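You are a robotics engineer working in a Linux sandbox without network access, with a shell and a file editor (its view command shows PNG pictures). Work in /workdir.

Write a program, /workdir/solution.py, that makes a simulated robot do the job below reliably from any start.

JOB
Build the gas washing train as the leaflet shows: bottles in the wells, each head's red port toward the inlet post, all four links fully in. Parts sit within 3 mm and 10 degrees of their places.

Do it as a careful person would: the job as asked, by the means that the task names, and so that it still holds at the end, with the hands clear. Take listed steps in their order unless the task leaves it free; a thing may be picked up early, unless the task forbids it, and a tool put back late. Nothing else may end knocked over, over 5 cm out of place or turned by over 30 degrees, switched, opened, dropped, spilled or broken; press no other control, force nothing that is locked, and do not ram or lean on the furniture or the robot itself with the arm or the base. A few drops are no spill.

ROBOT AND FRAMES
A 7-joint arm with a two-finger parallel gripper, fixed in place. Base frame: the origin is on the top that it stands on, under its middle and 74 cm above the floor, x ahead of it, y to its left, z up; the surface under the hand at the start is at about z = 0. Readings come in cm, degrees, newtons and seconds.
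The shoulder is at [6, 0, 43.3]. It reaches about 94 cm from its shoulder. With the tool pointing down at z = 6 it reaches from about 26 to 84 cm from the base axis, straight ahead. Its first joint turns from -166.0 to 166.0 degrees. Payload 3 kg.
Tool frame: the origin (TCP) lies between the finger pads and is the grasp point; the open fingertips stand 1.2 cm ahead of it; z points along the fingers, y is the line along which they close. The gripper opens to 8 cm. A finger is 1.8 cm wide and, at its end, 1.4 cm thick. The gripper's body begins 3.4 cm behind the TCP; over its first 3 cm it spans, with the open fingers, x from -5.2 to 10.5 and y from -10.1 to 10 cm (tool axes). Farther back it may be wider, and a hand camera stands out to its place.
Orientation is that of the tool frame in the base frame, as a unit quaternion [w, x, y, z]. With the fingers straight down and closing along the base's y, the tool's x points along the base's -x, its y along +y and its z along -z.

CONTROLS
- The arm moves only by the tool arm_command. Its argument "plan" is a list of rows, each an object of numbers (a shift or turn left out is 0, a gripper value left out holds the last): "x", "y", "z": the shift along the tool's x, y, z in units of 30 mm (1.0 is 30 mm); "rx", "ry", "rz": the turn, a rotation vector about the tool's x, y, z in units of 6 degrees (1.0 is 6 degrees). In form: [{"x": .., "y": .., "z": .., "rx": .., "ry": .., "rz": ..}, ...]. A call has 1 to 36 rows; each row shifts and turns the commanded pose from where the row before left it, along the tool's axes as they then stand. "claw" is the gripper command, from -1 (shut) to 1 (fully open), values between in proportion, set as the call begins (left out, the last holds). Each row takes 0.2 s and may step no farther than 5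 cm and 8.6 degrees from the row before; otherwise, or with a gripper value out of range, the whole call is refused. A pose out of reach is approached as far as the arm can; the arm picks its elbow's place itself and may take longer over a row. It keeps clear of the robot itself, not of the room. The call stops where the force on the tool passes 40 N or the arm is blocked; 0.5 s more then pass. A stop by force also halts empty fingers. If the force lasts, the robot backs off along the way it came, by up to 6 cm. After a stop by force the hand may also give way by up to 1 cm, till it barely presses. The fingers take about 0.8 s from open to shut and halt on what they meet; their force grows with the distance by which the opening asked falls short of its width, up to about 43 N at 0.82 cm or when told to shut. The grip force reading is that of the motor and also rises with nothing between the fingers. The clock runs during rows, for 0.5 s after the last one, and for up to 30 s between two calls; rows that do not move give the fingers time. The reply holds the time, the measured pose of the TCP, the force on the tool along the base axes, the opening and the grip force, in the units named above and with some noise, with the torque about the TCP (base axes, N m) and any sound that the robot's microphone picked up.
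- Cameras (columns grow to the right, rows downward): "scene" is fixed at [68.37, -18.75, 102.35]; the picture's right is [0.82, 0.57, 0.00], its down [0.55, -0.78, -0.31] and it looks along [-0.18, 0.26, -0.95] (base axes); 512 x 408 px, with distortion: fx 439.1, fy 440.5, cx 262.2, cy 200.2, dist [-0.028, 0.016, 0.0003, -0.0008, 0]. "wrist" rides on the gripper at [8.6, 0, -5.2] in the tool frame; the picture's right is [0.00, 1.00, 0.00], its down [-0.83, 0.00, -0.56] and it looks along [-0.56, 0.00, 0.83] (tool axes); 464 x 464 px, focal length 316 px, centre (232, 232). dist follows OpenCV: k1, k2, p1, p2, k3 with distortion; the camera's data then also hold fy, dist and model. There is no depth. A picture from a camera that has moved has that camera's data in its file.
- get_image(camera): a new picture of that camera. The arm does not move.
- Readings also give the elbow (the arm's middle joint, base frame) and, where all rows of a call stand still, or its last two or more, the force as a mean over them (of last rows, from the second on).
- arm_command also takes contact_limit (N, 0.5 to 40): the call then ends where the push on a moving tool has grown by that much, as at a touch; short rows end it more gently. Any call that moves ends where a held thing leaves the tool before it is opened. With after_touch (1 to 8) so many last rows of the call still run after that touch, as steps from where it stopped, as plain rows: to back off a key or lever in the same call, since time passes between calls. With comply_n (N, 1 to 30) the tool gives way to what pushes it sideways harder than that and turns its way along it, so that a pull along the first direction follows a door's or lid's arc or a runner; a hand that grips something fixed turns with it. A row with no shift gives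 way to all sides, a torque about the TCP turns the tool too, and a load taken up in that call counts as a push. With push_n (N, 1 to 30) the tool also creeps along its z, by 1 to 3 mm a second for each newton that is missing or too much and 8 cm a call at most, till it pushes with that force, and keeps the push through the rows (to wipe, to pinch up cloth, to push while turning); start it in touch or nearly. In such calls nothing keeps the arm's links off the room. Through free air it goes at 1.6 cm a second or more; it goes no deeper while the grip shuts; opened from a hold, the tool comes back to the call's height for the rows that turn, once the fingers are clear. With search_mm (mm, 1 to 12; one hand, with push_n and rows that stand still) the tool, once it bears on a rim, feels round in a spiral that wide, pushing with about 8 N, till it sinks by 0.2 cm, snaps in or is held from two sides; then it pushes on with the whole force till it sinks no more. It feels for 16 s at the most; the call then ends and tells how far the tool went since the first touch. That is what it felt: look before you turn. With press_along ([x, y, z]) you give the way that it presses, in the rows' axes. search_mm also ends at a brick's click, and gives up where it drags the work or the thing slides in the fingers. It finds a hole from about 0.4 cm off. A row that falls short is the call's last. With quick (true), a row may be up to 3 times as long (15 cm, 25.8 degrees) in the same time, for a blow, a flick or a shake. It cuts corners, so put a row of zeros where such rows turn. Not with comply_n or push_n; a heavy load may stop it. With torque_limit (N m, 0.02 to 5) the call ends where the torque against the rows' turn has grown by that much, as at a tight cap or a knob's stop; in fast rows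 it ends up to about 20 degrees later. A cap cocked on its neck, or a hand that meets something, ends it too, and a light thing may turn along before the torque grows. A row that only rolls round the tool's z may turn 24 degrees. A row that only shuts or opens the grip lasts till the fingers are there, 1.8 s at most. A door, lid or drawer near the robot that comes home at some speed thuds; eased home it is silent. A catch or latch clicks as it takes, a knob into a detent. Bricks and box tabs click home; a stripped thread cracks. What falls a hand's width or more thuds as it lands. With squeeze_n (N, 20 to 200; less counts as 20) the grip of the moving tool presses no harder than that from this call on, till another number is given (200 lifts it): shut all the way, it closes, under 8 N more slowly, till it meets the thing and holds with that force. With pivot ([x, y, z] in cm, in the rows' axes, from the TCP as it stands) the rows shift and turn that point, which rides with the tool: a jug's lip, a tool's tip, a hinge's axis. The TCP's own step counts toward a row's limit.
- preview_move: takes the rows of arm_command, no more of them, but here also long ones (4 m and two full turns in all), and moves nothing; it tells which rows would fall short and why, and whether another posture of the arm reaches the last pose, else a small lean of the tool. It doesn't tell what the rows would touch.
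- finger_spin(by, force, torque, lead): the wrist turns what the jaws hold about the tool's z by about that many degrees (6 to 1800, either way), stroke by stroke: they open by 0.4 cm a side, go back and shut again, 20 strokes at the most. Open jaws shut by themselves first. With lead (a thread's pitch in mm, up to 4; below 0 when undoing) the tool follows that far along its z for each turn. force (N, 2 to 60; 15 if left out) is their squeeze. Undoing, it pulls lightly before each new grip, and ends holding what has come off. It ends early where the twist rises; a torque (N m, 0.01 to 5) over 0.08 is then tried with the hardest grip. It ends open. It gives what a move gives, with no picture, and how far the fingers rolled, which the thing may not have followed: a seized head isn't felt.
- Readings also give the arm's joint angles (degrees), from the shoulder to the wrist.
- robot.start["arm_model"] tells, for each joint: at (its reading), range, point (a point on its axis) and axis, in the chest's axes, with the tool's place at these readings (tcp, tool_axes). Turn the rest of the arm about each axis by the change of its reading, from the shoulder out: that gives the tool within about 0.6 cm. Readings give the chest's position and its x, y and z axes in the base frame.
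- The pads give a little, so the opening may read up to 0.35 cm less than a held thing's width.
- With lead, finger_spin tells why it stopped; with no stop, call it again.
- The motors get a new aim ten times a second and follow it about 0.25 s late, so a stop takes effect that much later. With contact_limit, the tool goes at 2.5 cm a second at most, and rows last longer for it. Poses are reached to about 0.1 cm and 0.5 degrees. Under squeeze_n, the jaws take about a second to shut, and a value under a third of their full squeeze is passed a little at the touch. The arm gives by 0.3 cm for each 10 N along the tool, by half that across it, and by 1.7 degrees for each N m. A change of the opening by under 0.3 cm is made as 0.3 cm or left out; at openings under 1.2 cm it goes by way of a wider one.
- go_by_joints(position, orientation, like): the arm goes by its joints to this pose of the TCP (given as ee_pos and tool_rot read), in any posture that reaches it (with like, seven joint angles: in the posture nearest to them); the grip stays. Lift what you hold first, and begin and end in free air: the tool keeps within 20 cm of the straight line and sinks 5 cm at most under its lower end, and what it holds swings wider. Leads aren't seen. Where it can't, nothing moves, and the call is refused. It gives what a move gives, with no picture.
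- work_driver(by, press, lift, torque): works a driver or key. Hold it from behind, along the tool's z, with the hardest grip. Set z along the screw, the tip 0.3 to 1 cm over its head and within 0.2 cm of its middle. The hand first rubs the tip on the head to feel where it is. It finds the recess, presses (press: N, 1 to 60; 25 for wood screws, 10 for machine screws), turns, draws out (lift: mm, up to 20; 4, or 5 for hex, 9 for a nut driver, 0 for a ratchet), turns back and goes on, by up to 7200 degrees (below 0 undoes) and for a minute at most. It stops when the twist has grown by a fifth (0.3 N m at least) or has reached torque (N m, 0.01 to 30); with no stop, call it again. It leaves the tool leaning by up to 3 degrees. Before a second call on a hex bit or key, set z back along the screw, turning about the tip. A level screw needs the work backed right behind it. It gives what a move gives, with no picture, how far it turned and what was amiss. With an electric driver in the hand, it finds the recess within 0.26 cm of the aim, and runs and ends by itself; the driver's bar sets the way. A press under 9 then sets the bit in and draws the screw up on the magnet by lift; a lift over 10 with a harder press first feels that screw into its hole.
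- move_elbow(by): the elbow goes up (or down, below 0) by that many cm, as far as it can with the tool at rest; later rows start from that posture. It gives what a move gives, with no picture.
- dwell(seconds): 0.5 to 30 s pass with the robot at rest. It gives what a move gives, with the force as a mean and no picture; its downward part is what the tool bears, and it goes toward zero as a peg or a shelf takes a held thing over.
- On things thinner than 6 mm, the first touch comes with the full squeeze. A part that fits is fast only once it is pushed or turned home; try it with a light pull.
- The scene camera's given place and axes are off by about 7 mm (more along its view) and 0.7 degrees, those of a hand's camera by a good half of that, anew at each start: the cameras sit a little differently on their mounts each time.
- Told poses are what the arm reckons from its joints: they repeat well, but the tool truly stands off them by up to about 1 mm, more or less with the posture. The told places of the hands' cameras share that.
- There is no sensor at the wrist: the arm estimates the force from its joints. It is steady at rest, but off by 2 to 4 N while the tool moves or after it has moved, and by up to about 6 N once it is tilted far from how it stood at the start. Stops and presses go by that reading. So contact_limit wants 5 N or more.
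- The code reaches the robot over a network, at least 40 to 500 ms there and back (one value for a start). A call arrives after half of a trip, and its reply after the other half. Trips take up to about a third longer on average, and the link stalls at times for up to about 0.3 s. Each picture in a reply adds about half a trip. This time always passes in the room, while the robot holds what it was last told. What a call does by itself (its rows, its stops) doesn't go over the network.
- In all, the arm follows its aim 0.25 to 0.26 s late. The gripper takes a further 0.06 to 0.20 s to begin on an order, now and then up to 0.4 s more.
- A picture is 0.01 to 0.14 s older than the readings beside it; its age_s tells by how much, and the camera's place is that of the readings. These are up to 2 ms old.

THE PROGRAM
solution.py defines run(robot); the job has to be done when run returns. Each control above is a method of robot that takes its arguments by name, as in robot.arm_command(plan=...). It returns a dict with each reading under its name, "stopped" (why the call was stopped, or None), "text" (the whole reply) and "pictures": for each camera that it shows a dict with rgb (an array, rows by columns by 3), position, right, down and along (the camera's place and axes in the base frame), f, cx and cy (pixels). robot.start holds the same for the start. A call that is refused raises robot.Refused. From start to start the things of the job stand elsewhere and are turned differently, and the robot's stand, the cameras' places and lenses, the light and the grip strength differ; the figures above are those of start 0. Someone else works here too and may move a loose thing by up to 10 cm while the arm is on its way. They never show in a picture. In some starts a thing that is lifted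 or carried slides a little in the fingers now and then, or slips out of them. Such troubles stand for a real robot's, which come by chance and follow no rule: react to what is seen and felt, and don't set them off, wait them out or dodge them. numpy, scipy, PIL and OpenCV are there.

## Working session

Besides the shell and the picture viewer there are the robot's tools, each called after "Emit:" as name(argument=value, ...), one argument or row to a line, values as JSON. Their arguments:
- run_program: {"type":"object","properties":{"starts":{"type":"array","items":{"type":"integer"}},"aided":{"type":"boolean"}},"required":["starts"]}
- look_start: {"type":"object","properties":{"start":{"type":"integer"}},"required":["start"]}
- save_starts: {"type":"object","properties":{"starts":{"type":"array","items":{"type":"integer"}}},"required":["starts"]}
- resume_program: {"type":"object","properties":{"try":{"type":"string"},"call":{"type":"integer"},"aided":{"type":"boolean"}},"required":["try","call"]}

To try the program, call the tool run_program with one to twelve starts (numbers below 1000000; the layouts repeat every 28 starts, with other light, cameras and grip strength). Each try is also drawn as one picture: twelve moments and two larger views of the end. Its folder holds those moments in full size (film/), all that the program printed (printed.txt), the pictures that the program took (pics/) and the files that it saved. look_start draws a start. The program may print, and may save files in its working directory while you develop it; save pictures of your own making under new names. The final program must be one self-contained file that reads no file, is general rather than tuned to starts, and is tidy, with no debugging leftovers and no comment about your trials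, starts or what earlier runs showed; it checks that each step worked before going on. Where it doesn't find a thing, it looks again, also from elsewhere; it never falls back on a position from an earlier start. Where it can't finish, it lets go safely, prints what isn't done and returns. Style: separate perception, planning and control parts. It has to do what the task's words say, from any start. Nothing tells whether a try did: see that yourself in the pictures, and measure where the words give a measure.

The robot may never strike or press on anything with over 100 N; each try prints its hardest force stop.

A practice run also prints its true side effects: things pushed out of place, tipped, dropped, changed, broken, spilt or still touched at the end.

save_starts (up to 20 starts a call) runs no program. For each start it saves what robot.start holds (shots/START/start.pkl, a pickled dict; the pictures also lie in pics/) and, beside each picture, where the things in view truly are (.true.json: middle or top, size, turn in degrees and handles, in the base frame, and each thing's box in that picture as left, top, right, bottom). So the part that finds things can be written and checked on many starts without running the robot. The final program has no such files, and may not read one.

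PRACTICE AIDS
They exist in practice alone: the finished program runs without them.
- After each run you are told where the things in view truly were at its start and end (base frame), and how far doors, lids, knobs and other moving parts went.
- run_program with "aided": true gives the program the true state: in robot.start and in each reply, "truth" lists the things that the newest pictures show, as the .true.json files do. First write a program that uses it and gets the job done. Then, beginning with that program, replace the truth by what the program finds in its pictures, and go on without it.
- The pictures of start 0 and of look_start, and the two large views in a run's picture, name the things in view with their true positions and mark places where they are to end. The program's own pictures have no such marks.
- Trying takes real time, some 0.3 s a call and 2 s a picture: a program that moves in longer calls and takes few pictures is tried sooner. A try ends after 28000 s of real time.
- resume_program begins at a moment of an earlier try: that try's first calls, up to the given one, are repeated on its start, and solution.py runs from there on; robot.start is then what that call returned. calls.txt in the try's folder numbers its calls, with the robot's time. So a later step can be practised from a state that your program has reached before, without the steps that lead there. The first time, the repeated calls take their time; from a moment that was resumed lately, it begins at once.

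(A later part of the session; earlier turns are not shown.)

```bash
cd /workdir && ls && wc -l src/*.py && cat build.py && cat src/a1_model.py src/a2_solids.py
```

```text
base.py
build.py
dev.py
draw.py
ed.py
exp1.py
exp2.py
exp3.py
exp4.py
exp5.py
exp6.py
exp7.py
exp8.py
geo.py
lg.sh
lib.py
m0.npy
meas.py
mont.py
o1.txt
o2.txt
pics
rl.py
runs
scenes
shots
solution.py
src
src_v015
start0
summ.py
t1.py
t10.py
t11.py
t12.py
t13.py
t14.py
t15.py
t16.py
t2.py
t3.py
t4.py
t5.py
t6.py
t7.py
t8.py
t9.py
truth.py
up.py
v
   145 src/a1_model.py
   170 src/a2_solids.py
   180 src/b1_view.py
   157 src/b2_fit.py
   396 src/b3_parts.py
   123 src/c1_kin.py
    59 src/c2_world.py
    85 src/c3_path.py
   216 src/c4_grasp.py
   215 src/c5_plan.py
    90 src/d1_arm.py
   191 src/d2_look.py
   216 src/d3_work.py
  2243 total
import glob,sys
files=sorted(glob.glob('/workdir/src/*.py'))
src=''.join(open(f).read() for f in files)
open('/workdir/lib.py','w').write(src)
extra=''.join('\n'+open(f).read() for f in sys.argv[1:])
open('/workdir/solution.py','w').write(src.rstrip('\n')+'\n'+extra)
"""Builds the gas washing train: bottles into the wells, heads onto the bottles, links into the ports.

Lengths are in cm, angles in degrees, poses are 4 x 4 matrices in the base frame.
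The file has four parts: the model of the kit, perception, planning and control.
"""
import copy
import itertools
from dataclasses import dataclass, replace

import cv2
import numpy as np
from scipy.ndimage import correlate1d, map_coordinates
from scipy.optimize import least_squares
from scipy.spatial.transform import Rotation

# ======================================================================================
# Model: frames and the dimensions of the kit
# ======================================================================================

UP = np.array([0.0, 0.0, 1.0])
STAGES = ("bottle", "head", "link")

# Kit frame: on the table under the second well, x along the wells away from the inlet post.
BOARD_TOP, BOARD_MIDDLE, BOARD_HALF = 1.0, (0.0, -3.0), (31.0, 14.5)
BLOCK_TOP, BLOCK_HALF = 5.2, (13.6, 3.3)
POST_X, WELL_X, WELL_FLOOR, WELL_RADIUS = -11.2, (-5.6, 0.0, 5.6, 11.2), 2.2, 1.73
TRAIN_TOP, PORT_OFFSET, PORT_DEPTH = 12.8, 0.9, 1.2
STRIP_Y, STRIP_TOP, STRIP_HALF = -12.5, 2.15, (14.2, 1.1)
STRIP_HOLES, STRIP_HOLE_RADIUS = (-12.7, -8.9, -5.5, -1.7, 1.7, 5.5, 8.9, 12.7), 0.35
RACK_X, RACK_Y, RACK_TOP, RACK_HALF = 23.5, (-12.3, -6.1, 0.1, 6.3), 9.4, (2.3, 12.2)

# Bottle frame: in the middle of its foot, z toward the mouth.
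BOTTLE_RADIUS, BOTTLE_HEIGHT, BAND_RADIUS, BAND_Z, BAND_WIDTH = 1.6, 8.6, 1.62, 7.65, 0.6
# Head frame: in the middle of its top face, z up, the red port toward -x.
HEAD_RADIUS, HEAD_HEIGHT, HEAD_LENGTH, RED_RADIUS, PORT_RADIUS = 1.7, 2.0, 9.0, 0.73, 0.45
PLUG_RADIUS, PLUG_END, TUBE_RADIUS = 1.3, 3.3, 0.25
# Link frame: midway between the tips of its legs, x along the bridge, z toward the blue grip.
LEG_X, LEG_RADIUS, LEG_LENGTH = 1.9, 0.3, 2.9
GRIP_Z, GRIP_HALF, GRIP_ROUNDING = 3.6, np.array([1.06, 0.64, 0.89]), 0.16

# The leaflet leans backward. Its frame: in the middle of its lower edge, y toward its back.
LEAFLET_WIDTH, LEAFLET_LENGTH, LEAFLET_SLOPE, LEAFLET_HEIGHT = 42.0, 29.7, 62.0, 26.5
LEAFLET_PRINTS = ((-15.9, 10.25), (-14.2, 9.65), (-12.5, 8.95), (-10.85, 8.35), (-8.15, 13.6), (-3.15, 11.9),
                  (-1.0, 11.0), (1.15, 10.2), (3.3, 9.4), (10.2, 6.85), (12.6, 6.85), (15.0, 6.85), (17.4, 6.85))


def unit(v):
    v = np.asarray(v, float)
    return v / np.maximum(np.linalg.norm(v, axis=-1, keepdims=True), 1e-9)


def pose(position=(0, 0, 0), axes=None):
    result = np.eye(4)
    result[:3, 3] = position
    if axes is not None:
        result[:3, :3] = axes
    return result


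def shift(x=0.0, y=0.0, z=0.0):
    return pose((x, y, z))


def turn(axis, degrees):
    i, j = {"x": (1, 2), "y": (2, 0), "z": (0, 1)}[axis]
    result = np.eye(4)
    result[i, i] = result[j, j] = np.cos(np.radians(degrees))
    result[j, i] = np.sin(np.radians(degrees))
    result[i, j] = -result[j, i]
    return result


def nudge(six):
    """The pose for a shift and a rotation vector."""
    return pose(six[:3], cv2.Rodrigues(np.radians(np.asarray(six[3:6], float)))[0])


def inverse(frame):
    return pose(-frame[:3, :3].T @ frame[:3, 3], frame[:3, :3].T)


def carry(frame, points):
    """Points of a frame, expressed in its parent."""
    return np.asarray(points, float) @ frame[:3, :3].T + frame[:3, 3]


def moved(frames, vectors):
    result = np.array(frames)
    result[..., :3, 3] += vectors
    return result


def frame_along(position, z):
    """A frame with the given z axis and a level y axis."""
    z = unit(z)
    y = np.cross(UP, z)
    y = unit(y) if np.linalg.norm(y) > 1e-4 else np.array([0.0, 1.0, 0.0])
    return pose(position, np.c_[np.cross(y, z), y, z])


def angle_between(a, b):
    return np.degrees(np.arccos(np.clip(unit(a) @ unit(b), -1, 1)))


def pose_gap(a, b):
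    """Distance and angle between two poses."""
    cosine = (np.trace(a[:3, :3].T @ b[:3, :3]) - 1) / 2
    return np.linalg.norm(a[:3, 3] - b[:3, 3]), np.degrees(np.arccos(np.clip(cosine, -1, 1)))


def heading(vector):
    return np.degrees(np.arctan2(vector[1], vector[0]))


def circle(radius, count=32, centre=(0, 0, 0)):
    angles = np.linspace(0, 2 * np.pi, count, endpoint=False)
    return np.c_[radius * np.cos(angles), radius * np.sin(angles), np.zeros(count)] + centre


@dataclass(eq=False)
class Part:
    kind: str
    pose: np.ndarray
    level: bool = False  # it is known to stand or lie on something level
    seated: bool = False
    moves: int = 0

    @property
    def mark(self):
        """The middle of its coloured feature."""
        return carry(self.pose, [0, 0, {"bottle": BAND_Z, "head": 0.0, "link": GRIP_Z}[self.kind]])

    @property
    def tilt(self):
        return angle_between(self.pose[:3, 2], UP)

    @property
    def upright(self):
        return self.tilt < 20


class Trouble(Exception):
    """A step did not work out; the scene has to be looked at again."""


@dataclass
class Solid:
    """A box, or a cylinder round its frame's z axis. Upright parts can stand in a holed one."""
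    frame: np.ndarray
    half: np.ndarray
    round: bool = False
    holed: bool = False
    floor: bool = False

    def distance(self, points):
        local = np.abs((points - self.frame[:3, 3]) @ self.frame[:3, :3])
        if self.round:
            excess = np.stack([np.hypot(local[..., 0], local[..., 1]), local[..., 2]], -1) - self.half[1:]
        else:
            excess = local - self.half
        return np.linalg.norm(np.maximum(excess, 0), axis=-1) + np.minimum(excess.max(-1), 0)

    def hides(self, eye, points):
        """Which points it hides from the eye."""
        half = self.half * ([0.9, 0.9, 1] if self.round else 1) - 0.08
        start = (eye - self.frame[:3, 3]) @ self.frame[:3, :3]
        way = (points - eye) @ self.frame[:3, :3] + 1e-9
        first, second = (-half - start) / way, (half - start) / way
        enter, leave = np.minimum(first, second).max(-1), np.maximum(first, second).min(-1)
        return (enter < leave) & (enter > 0) & (enter < 1 - 0.3 / np.linalg.norm(way, axis=-1))

    def surface(self, spacing):
        """Points on its surface."""
        steps = [np.linspace(-h, h, int(np.ceil(2 * h / spacing)) + 1) for h in self.half]
        if self.round:
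            count = max(6, int(2 * np.pi * self.half[0] / spacing))
            rings = [circle(self.half[0], count, (0, 0, z)) for z in steps[2]]
            return carry(self.frame, np.concatenate(rings + [[[0, 0, -self.half[2]], [0, 0, self.half[2]]]]))
        grid = np.stack(np.meshgrid(*steps), -1).reshape(-1, 3)
        return carry(self.frame, grid[(np.abs(grid) > self.half - 1e-6).any(1)])


def box(frame, x, y, z, **marks):
    """The box that spans the ranges x, y and z of a frame."""
    spans = np.array([x, y, z], float)
    return Solid(frame @ pose(spans.mean(1)), np.abs(spans[:, 1] - spans[:, 0]) / 2, **marks)


def cylinder(frame, x, y, z, radius, **marks):
    return Solid(frame @ shift(x, y, np.mean(z)), np.array([radius, radius, abs(z[1] - z[0]) / 2]), True, **marks)


def span(middle, half):
    return middle - half, middle + half


def part_solids(kind, frame):
    if kind == "bottle":
        return [cylinder(frame, 0, 0, (0, BOTTLE_HEIGHT), BOTTLE_RADIUS, holed=True)]
    if kind == "head":
        return [cylinder(frame, 0, 0, (-HEAD_HEIGHT, 0), HEAD_RADIUS, holed=True),
                cylinder(frame, 0, 0, (-PLUG_END, -HEAD_HEIGHT), PLUG_RADIUS),
                cylinder(frame, -PORT_OFFSET, 0, (-HEAD_LENGTH, -PLUG_END), TUBE_RADIUS)]
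    legs = [cylinder(frame, x, 0, (0, GRIP_Z), LEG_RADIUS) for x in (-LEG_X, LEG_X)]
    bridge = box(frame, span(0, LEG_X), span(0, LEG_RADIUS), span(GRIP_Z, LEG_RADIUS))
    return legs + [bridge, Solid(frame @ shift(z=GRIP_Z), GRIP_HALF)]


def stand_solids():
    base = np.eye(4)
    return [box(base, (-22, 14.5), (-13.5, 23), (6.3, 10.3)), cylinder(base, 3, 0, (0, 7), 10.0),
            cylinder(base, 5, 0, (10, 24), 8.5), cylinder(base, 6, 0, (24, 50), 8.0),
            cylinder(base, -17, 18, (10, 140), 4.5)]


def kit_solids(kit):
    rack_y = np.mean(RACK_Y)
    sides = [box(kit, span(RACK_X, RACK_HALF[0]), span(rack_y + s * (RACK_HALF[1] - 0.3), 0.3), (1, RACK_TOP))
             for s in (-1, 1)]
    return sides + [
        box(kit, (-200, 200), (-200, 200), (-50, 0), floor=True),
        box(kit, span(BOARD_MIDDLE[0], BOARD_HALF[0]), span(BOARD_MIDDLE[1], BOARD_HALF[1]), (-1, BOARD_TOP),
            floor=True),
        box(kit, span(0, BLOCK_HALF[0]), span(0, BLOCK_HALF[1]), (0, BLOCK_TOP), holed=True),
        box(kit, span(0, STRIP_HALF[0]), span(STRIP_Y, STRIP_HALF[1]), (0, STRIP_TOP), holed=True),
        box(kit, span(RACK_X, RACK_HALF[0]), span(rack_y, RACK_HALF[1]), (RACK_TOP - 0.7, RACK_TOP), holed=True),
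        cylinder(kit, POST_X, 0, (BLOCK_TOP, TRAIN_TOP), HEAD_RADIUS, holed=True),
        box(kit, (POST_X - 3.5, POST_X), span(0, 0.6), (6.3, 8.5))]


def under_rack(kit):
    """The room under the rack, which the hand can't get to from above."""
    return box(kit, span(RACK_X, RACK_HALF[0] - 0.9), span(np.mean(RACK_Y), RACK_HALF[1]), (0, RACK_TOP))


def room_solids(kit):
    """The walls behind and beside the kit and the shelf over the back of the table, each with a wide margin."""
    return [box(kit, (-200, 200), (46, 200), (-50, 200)), box(kit, (62, 200), (-200, 200), (-50, 200)),
            box(kit, (-200, 200), (18, 200), (64, 200))]


def leaflet_solids(leaflet):
    """The sheet, with the room behind it where its prop stands."""
    sheet = leaflet @ turn("x", LEAFLET_SLOPE)
    return [box(sheet, span(0, LEAFLET_WIDTH / 2 + 0.3), (-8, LEAFLET_LENGTH + 0.5), (-17, 0.1))]


class Scene:
    """What is known of the table: the kit's frame, the leaflet's frame and the loose parts."""

    def __init__(self):
        self.kit, self.leaflet, self.parts = None, None, []

    def of_kind(self, kind, seated=None):
        return [p for p in self.parts if p.kind == kind and seated in (None, p.seated)]

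    def fixtures(self):
        if self.kit is None:
            return stand_solids() + [box(np.eye(4), (-200, 200), (-200, 200), (-1, LEAFLET_HEIGHT))]
        solids = stand_solids() + room_solids(self.kit) + kit_solids(self.kit)
        if self.leaflet is None:
            return solids + [box(self.kit, (-35, 40), (16, 60), (0, LEAFLET_HEIGHT))]
        return solids + leaflet_solids(self.leaflet)

    def solids(self, without=()):
        loose = [s for p in self.parts if p not in without for s in part_solids(p.kind, p.pose)]
        return self.fixtures() + loose

    def loose_solids(self, without=()):
        return [s for p in self.parts if p not in without and not p.seated for s in part_solids(p.kind, p.pose)]

    def screens(self, without=()):
        """The solids that can hide a part from the camera."""
        return self.solids(without=[*without, *self.of_kind("bottle"), *self.of_kind("link")])

    def seat(self, kind, index):
        """The pose of a part in the finished train."""
        if kind == "bottle":
            return self.kit @ shift(WELL_X[index], 0, WELL_FLOOR)
        if kind == "head":
            return self.kit @ shift(WELL_X[index], 0, TRAIN_TOP)
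        return self.kit @ shift(WELL_X[index] - PORT_OFFSET - LEG_X, 0, TRAIN_TOP - PORT_DEPTH)

    def seat_of(self, part):
        """The index of the seat that a part is in, or None."""
        for index in range(4):
            seat = self.seat(part.kind, index)
            if np.linalg.norm(part.mark - Part(part.kind, seat).mark) < 0.6 and part.tilt < 10:
                yaw = angle_between(part.pose[:3, 0], seat[:3, 0])
                if {"bottle": 0, "head": yaw, "link": min(yaw, 180 - yaw)}[part.kind] < 9:
                    return index
        return None

    def open_seats(self, kind):
        return sorted(set(range(4)) - {self.seat_of(part) for part in self.of_kind(kind, seated=True)})

    def seated_at(self, kind, index):
        return next(part for part in self.of_kind(kind, seated=True) if self.seat_of(part) == index)

    def head_sites(self):
        """Where a head can stand: in the rack, or on a bottle in a well."""
        rack = [self.kit @ shift(RACK_X, y, RACK_TOP + HEAD_HEIGHT) for y in RACK_Y]
        return rack + [self.seat("head", index) for index in range(4)]

    def missing(self):
        return [kind for kind in STAGES if len(self.of_kind(kind)) < 4]

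    def is_near(self, point):
        """Whether a point is on or round the board, where a part may be."""
        return (np.abs(carry(inverse(self.kit), point)[:2] - BOARD_MIDDLE) < np.add(BOARD_HALF, 20)).all()

    def finished_train(self):
        return [s for kind in STAGES for index in range(4) for s in part_solids(kind, self.seat(kind, index))]
```

```bash
cd /workdir && cat src/c1_kin.py src/c2_world.py src/c3_path.py
```

```text
# ======================================================================================
# Planning: kinematics, collisions, paths, viewpoints and grasps
# ======================================================================================

ARM_LENGTH, WRIST_OFFSET, WRIST_TO_TCP = 71.9, 8.8, 21.0
FINGERS_DOWN = turn("y", 180)
CAMERA_IN_TOOL = pose((8.6, 0, -5.2), np.c_[[0, 1, 0], unit([-0.826, 0, -0.5636]), unit([-0.5636, 0, 0.826])])


class Kinematics:
    """Forward and inverse kinematics for batches of poses, from the robot's own arm model."""

    def __init__(self, start):
        model = start["arm_model"]
        chest = pose(start["chest position"], np.array(start["chest axes"]).T)
        self.zero = np.array(model["at"], float)
        self.low, self.high = np.array(model["range"], float).T
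        self.low[3] = max(self.low[3], 26.0)  # the elbow is not to pass its stretched position
        self.points = carry(chest, model["point"])
        self.axes = unit(np.array(model["axis"]) @ chest[:3, :3].T)
        self.tool = chest @ pose(model["tcp"], Rotation.from_matrix(np.array(model["tool_axes"]).T).as_matrix())
        self.shoulder = self.points[0]
        self.cross = np.array([np.cross(np.eye(3), axis) for axis in self.axes])

    def forward(self, joints):
        """Tool poses, and a point and the direction of each joint's axis."""
        angles = np.radians(np.atleast_2d(joints) - self.zero)
        count = len(angles)
        spin, place = np.tile(np.eye(3), (count, 1, 1)), np.zeros((count, 3))
        points, axes = np.empty((count, 7, 3)), np.empty((count, 7, 3))
        for i, k in enumerate(self.cross):
            points[:, i], axes[:, i] = spin @ self.points[i] + place, spin @ self.axes[i]
            angle = angles[:, i, None, None]
            spin = spin @ (np.eye(3) + np.sin(angle) * k + (1 - np.cos(angle)) * (k @ k))
            place = points[:, i] - spin @ self.points[i]
        tools = np.tile(np.eye(4), (count, 1, 1))
        tools[:, :3, :3] = spin @ self.tool[:3, :3]
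        tools[:, :3, 3] = spin @ self.tool[:3, 3] + place
        return tools, points, axes

    def follow(self, targets, joints, rounds=25, settle=0):
        """Joint angles for the targets, starting at joints, and which targets were reached.

        During the first `settle` rounds the posture also drifts to where it is least strained.
        """
        joints = np.array(joints, float)
        for step in range(rounds + 1):
            tools, points, axes = self.forward(joints)
            spin = Rotation.from_matrix(targets[:, :3, :3] @ tools[:, :3, :3].transpose(0, 2, 1)).as_rotvec()
            error = np.c_[targets[:, :3, 3] - tools[:, :3, 3], 30 * spin]
            size = np.linalg.norm(error, axis=1)
            if step == rounds or (step >= settle and size.max() < 0.02):
                break
            lever = np.cross(axes, tools[:, None, :3, 3] - points)
            jacobian = np.concatenate([lever, 30 * axes], 2).transpose(0, 2, 1)
            drift = -0.1 * np.clip(self.strain_slope(joints), -1.5, 1.5) * (step < settle)
            error -= (jacobian @ drift[..., None])[..., 0]
            damping = (0.3 + 0.8 * size)[:, None, None] * np.eye(6)
            push = np.linalg.solve(jacobian @ jacobian.transpose(0, 2, 1) + damping, error[..., None])
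            change = (jacobian.transpose(0, 2, 1) @ push)[..., 0] + drift
            change *= np.minimum(1, 0.4 / (np.abs(change).max(1, keepdims=True) + 1e-9))
            joints = np.clip(joints + np.degrees(change), self.low + 3, self.high - 3)
        return joints, size < 0.1

    def strain_terms(self, joints):
        near_limit = np.maximum(0, 1 - np.minimum(joints - self.low, self.high - joints) / 25) ** 2
        return near_limit + (joints / 100) ** 2 * [0, 0, 1.0, 0, 0.3, 0, 0]

    def strain_slope(self, joints):
        return (self.strain_terms(joints + 0.5) - self.strain_terms(joints - 0.5)) * 57.3

    def strain(self, joints):
        return self.strain_terms(joints).sum(-1)

    def spare_reach(self, tools):
        """How much farther the wrist could get from the shoulder than each tool pose needs."""
        along = tools[:, :3, 2]
        wrist = tools[:, :3, 3] - WRIST_TO_TCP * along - self.shoulder
        ahead = (wrist * along).sum(1)
        return ARM_LENGTH - np.hypot(ahead, np.linalg.norm(wrist - ahead[:, None] * along, axis=1) - WRIST_OFFSET)

    def seeds(self, targets, swivel, twist, lap):
        """First guesses for the targets, with the elbow swivelled and the forearm twisted so far."""
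        bearing = np.degrees(np.arctan2(*(targets[:, :2, 3] - self.shoulder[:2]).T[::-1]))
        joints = np.tile([0.0, 25.0, swivel, 120.0, twist, 30.0, 0.0], (len(targets), 1))
        joints[:, 0] = bearing - 0.7 * swivel
        tools = self.forward(joints)[0]
        across = np.einsum("nij,ni->nj", tools[:, :3, :2], targets[:, :3, 0])
        sense = np.sign(self.axes[6] @ self.tool[:3, 2])
        middle = (self.low[6] + self.high[6]) / 2 + lap
        roll = (sense * np.degrees(np.arctan2(across[:, 1], across[:, 0])) - middle + 180) % 360 - 180 + middle
        joints[:, 6] = roll
        return np.clip(joints, self.low + 5, self.high - 5)

    def postures(self, targets, thorough=True):
        """For each target a list of postures that reach it, the least strained first."""
        targets = np.asarray(targets)
        result = [[] for _ in targets]
        usual = [(0, 0), (0, 75), (0, -75)]
        unusual = [(side * swivel, twist) for side in (-1, 1) for swivel in (35, 75) for twist in (-130, -60, 60, 130)]
        for bends in (usual, unusual) if thorough else (usual,):
            wanted = [i for i, found in enumerate(result) if not found]
            if not wanted:
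                break
            seeds = [self.seeds(targets[wanted], *bend, lap) for bend in bends for lap in (-45, 45)]
            joints, reached = self.follow(np.tile(targets[wanted], (len(seeds), 1, 1)), np.concatenate(seeds), 50, 26)
            joints, reached = joints.reshape(len(seeds), -1, 7), reached.reshape(len(seeds), -1)
            for column, i in enumerate(wanted):
                for q in sorted(joints[reached[:, column], column], key=self.strain):
                    if all(np.abs(q - other).max() > 25 for other in result[i]):
                        result[i].append(q)
        return result

    def arm_balls(self, joints):
        """Centres and radii of balls that cover the elbow, the forearm and the wrist."""
        _, points, axes = self.forward(joints)
        elbow, wrist, across = points[:, 3], points[:, 5], axes[:, 5]
        behind = wrist - 10 * axes[:, 4]
        centres = [elbow, 0.65 * elbow + 0.35 * behind, 0.3 * elbow + 0.7 * behind, behind,
                   wrist + 4 * across, wrist - 4 * across, behind + 5 * across, behind - 5 * across]
        return np.stack(centres, 1), np.array([11.0, 10.0, 8.5, 7.0, 7.0, 7.0, 6.5, 6.5])




def finger_balls(side, opening):
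    """Clusters (centres, radius) of balls in the tool frame that cover a finger with a small margin."""
    here, inner = np.eye(4), side * opening / 2
    pad = box(here, span(0, 0.9), (inner, inner + side * 1.4), (-0.6, 1.2))
    knuckle = box(here, span(0, 1.0), (inner + side * 0.9, inner + side * 2.0), (-1.5, -0.9))
    root = box(here, span(0, 1.05), (inner + side * 0.9, inner + side * 2.6), (-3.4, -2.0))
    return [(pad.surface(0.6), 0.05), (np.r_[knuckle.surface(1.1), root.surface(1.1)], 0.15)]


def body_balls():
    """The same for the gripper's body, its camera and the wrist's flange."""
    here, clusters = np.eye(4), []
    for y in (-6.35, 0, 6.35):
        clusters += [(box(here, span(0, 1.3), span(y, 3.15), (-5.5, -4.1)).surface(1.3), 0.95),
                     (box(here, span(0, 1.5), span(y, 2.75), (-9.5, -7.3)).surface(1.9), 1.5)]
    camera = shift(9.35, 0, -6.45) @ turn("y", -34)
    return clusters + [(box(camera, span(0, 1.3), span(0, 1.3), span(0, 1.15)).surface(1.3), 0.25),
                       (np.linspace((3.5, 0, -8.8), (7.5, 0, -7.2), 4), 0.9),
                       (box(here, (-5.25, -3.0), span(0, 1.5), (-8.0, -4.3)).surface(1.3), 0.25),
                       (box(here, span(0, 1.8), span(0, 8.0), (-12.6, -12.5)).surface(2.0), 2.2),
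                       (np.linspace((0, 0, -14), (0, 0, -26), 5), 5.2)]


BODY_BALLS, FINGER_BALLS = body_balls(), {side: finger_balls(side, 0) for side in (-1, 1)}


def hand_balls(opening):
    return finger_balls(-1, opening) + finger_balls(1, opening) + BODY_BALLS


def load_balls(kind, in_hand):
    """A cluster of balls in the tool frame that covers a part held at the pose in_hand."""
    return [(np.concatenate([solid.surface(0.9) for solid in part_solids(kind, in_hand)]), 0.1)]


def tool_clearance(solids, tools, clusters, enough=3.0, hopeless=-0.3):
    """For each tool pose the least distance of the balls from the solids, exact between `hopeless` and `enough`."""
    tools = np.asarray(tools).reshape(-1, 4, 4)
    spins, places = tools[:, :3, :3].transpose(0, 2, 1), tools[:, None, :3, 3]
    middles = np.array([centres.mean(0) for centres, _ in clusters])
    reaches = np.array([np.linalg.norm(centres - centres.mean(0), axis=1).max() + r for centres, r in clusters])
    middles, result = middles @ spins + places, np.zeros(len(tools)) + enough
    for solid in solids:
        bounds = solid.distance(middles) - reaches
        for index in np.flatnonzero((bounds < result[:, None]).any(0)):
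            near = np.flatnonzero((bounds[:, index] < result) & (result > hopeless))
            centres, radius = clusters[index]
            result[near] = np.minimum(result[near], solid.distance(centres @ spins[near] + places[near]).min(1) - radius)
    return result


def hand_clearance(solids, tools, openings, enough, hopeless):
    """The same for the empty hand, with an opening for each pose."""
    for side, balls in FINGER_BALLS.items():
        slid = moved(tools, side * openings[:, None] / 2 * tools[:, :3, 1])
        enough = tool_clearance(solids, slid, balls, enough, hopeless)
    return tool_clearance(solids, tools, BODY_BALLS, enough, hopeless)
def outward(tools):
    """The level direction away from the robot."""
    return unit(tools[..., :3, 3] * [1, 1, 0])


def lifted(tools, height, slant=0.0):
    """Poses that much higher, and by `slant` cm farther out for each cm."""
    return moved(tools, height * (UP + np.asarray(slant)[..., None] * outward(tools)))


def over_loose_parts(solids):
    """The solids, and a layer as high as a standing bottle: one may have been put anywhere."""
    return solids + [box(np.eye(4), (-200, 200), (-200, 200), (-10, BOARD_TOP + BOTTLE_HEIGHT - 0.6))]


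class Router:
    """Finds clear postures and paths for the hand, with whatever it holds."""

    def __init__(self, kinematics):
        self.kinematics = kinematics

    def arm_clearance(self, solids, joints):
        centres, radii = self.kinematics.arm_balls(joints)
        return np.min([(solid.distance(centres) - radii).min(1) for solid in solids], axis=0)

    def swing_is_clear(self, solids, first, last, balls):
        """Whether the way keeps a margin; it may be narrower near ends that are themselves in a tight spot."""
        share = np.linspace(0, 1, int(np.abs(last - first).max() / 1.5) + 3)
        joints, travel = first + share[:, None] * (last - first), np.abs(last - first).max() * share

        def keeps(room, margin, slack, gain):
            ramp = np.minimum(room[0] + gain * travel, room[-1] + gain * travel[::-1]) - slack
            return bool((room >= np.minimum(margin, ramp)).all())

        return (keeps(self.arm_clearance(solids, joints), 0.6, 0.8, 0.03)
                and keeps(tool_clearance(solids, self.kinematics.forward(joints)[0], balls), 1.6, 0.15, 0.06))

    def raised(self, joints, height):
        """A posture with the tool turned as before, but at least that high and in easy reach."""
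        tool = self.kinematics.forward(joints)[0][0]
        for pull in (0, 4, -6, 10, -14):
            target = moved(tool, UP * max(height - tool[2, 3], 3) - pull * outward(tool))
            result, reached = self.kinematics.follow(target[None], joints[None], 40)
            if reached[0]:
                return result[0]
        return joints

    def detours(self, first, last):
        yield [last]
        for height in (20, 28, 38, 48):
            start, end = self.raised(first, height), self.raised(last, height)
            yield from ([start, last], [end, last], [start, end, last])
        for bearing in (first[0], last[0], (first[0] + last[0]) / 2):
            hub = np.array([bearing, -10, 0, 115, 0, 65, (first[6] + last[6]) / 2])
            yield from ([hub, last], [self.raised(first, 32), hub, self.raised(last, 32), last])

    def routes(self, solids, first, last, balls):
        """Lists of postures to swing through on a clear way from first to last, the simplest first."""
        solids = over_loose_parts(solids)
        for stops in self.detours(first, last):
            if all(self.swing_is_clear(solids, a, b, balls) for a, b in zip([first] + stops, stops)):
                yield stops

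    def viewpoints(self, solids, joints, balls, sights, facings):
        """Postures for those of the sights (eye, target, cost) that are clear and in reach, the best first."""
        tools = np.array([camera_tool(eye, target, facing) for eye, target, _ in sights for facing in facings])
        costs = np.repeat([cost for _, _, cost in sights], len(facings)) + (1 + tools[:, 2, 2])
        clear = np.flatnonzero(tool_clearance(over_loose_parts(solids), tools, balls) > 1.7)
        clear = clear[np.argsort(costs[clear])]
        for first in range(0, len(clear), 36):
            batch = clear[first:first + 36]
            options = [(costs[index] + self.kinematics.strain(q) + np.abs(q - joints).max() / 150, q)
                       for index, postures in zip(batch, self.kinematics.postures(tools[batch], thorough=False))
                       for q in postures]
            options.sort(key=lambda option: option[0])
            yield from (q for _, q in options if self.arm_clearance(solids, q)[0] > 0.6)


def camera_tool(eye, target, facing):
    """The tool pose that puts the hand's camera at eye, aimed at target, the fingers toward `facing`."""
    along = unit(np.subtract(target, eye))
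    right = unit(np.cross(turn("z", facing)[:3, 0] + 0.3 * UP, along))
    return pose(eye, np.c_[right, np.cross(along, right), along]) @ inverse(CAMERA_IN_TOOL)
```

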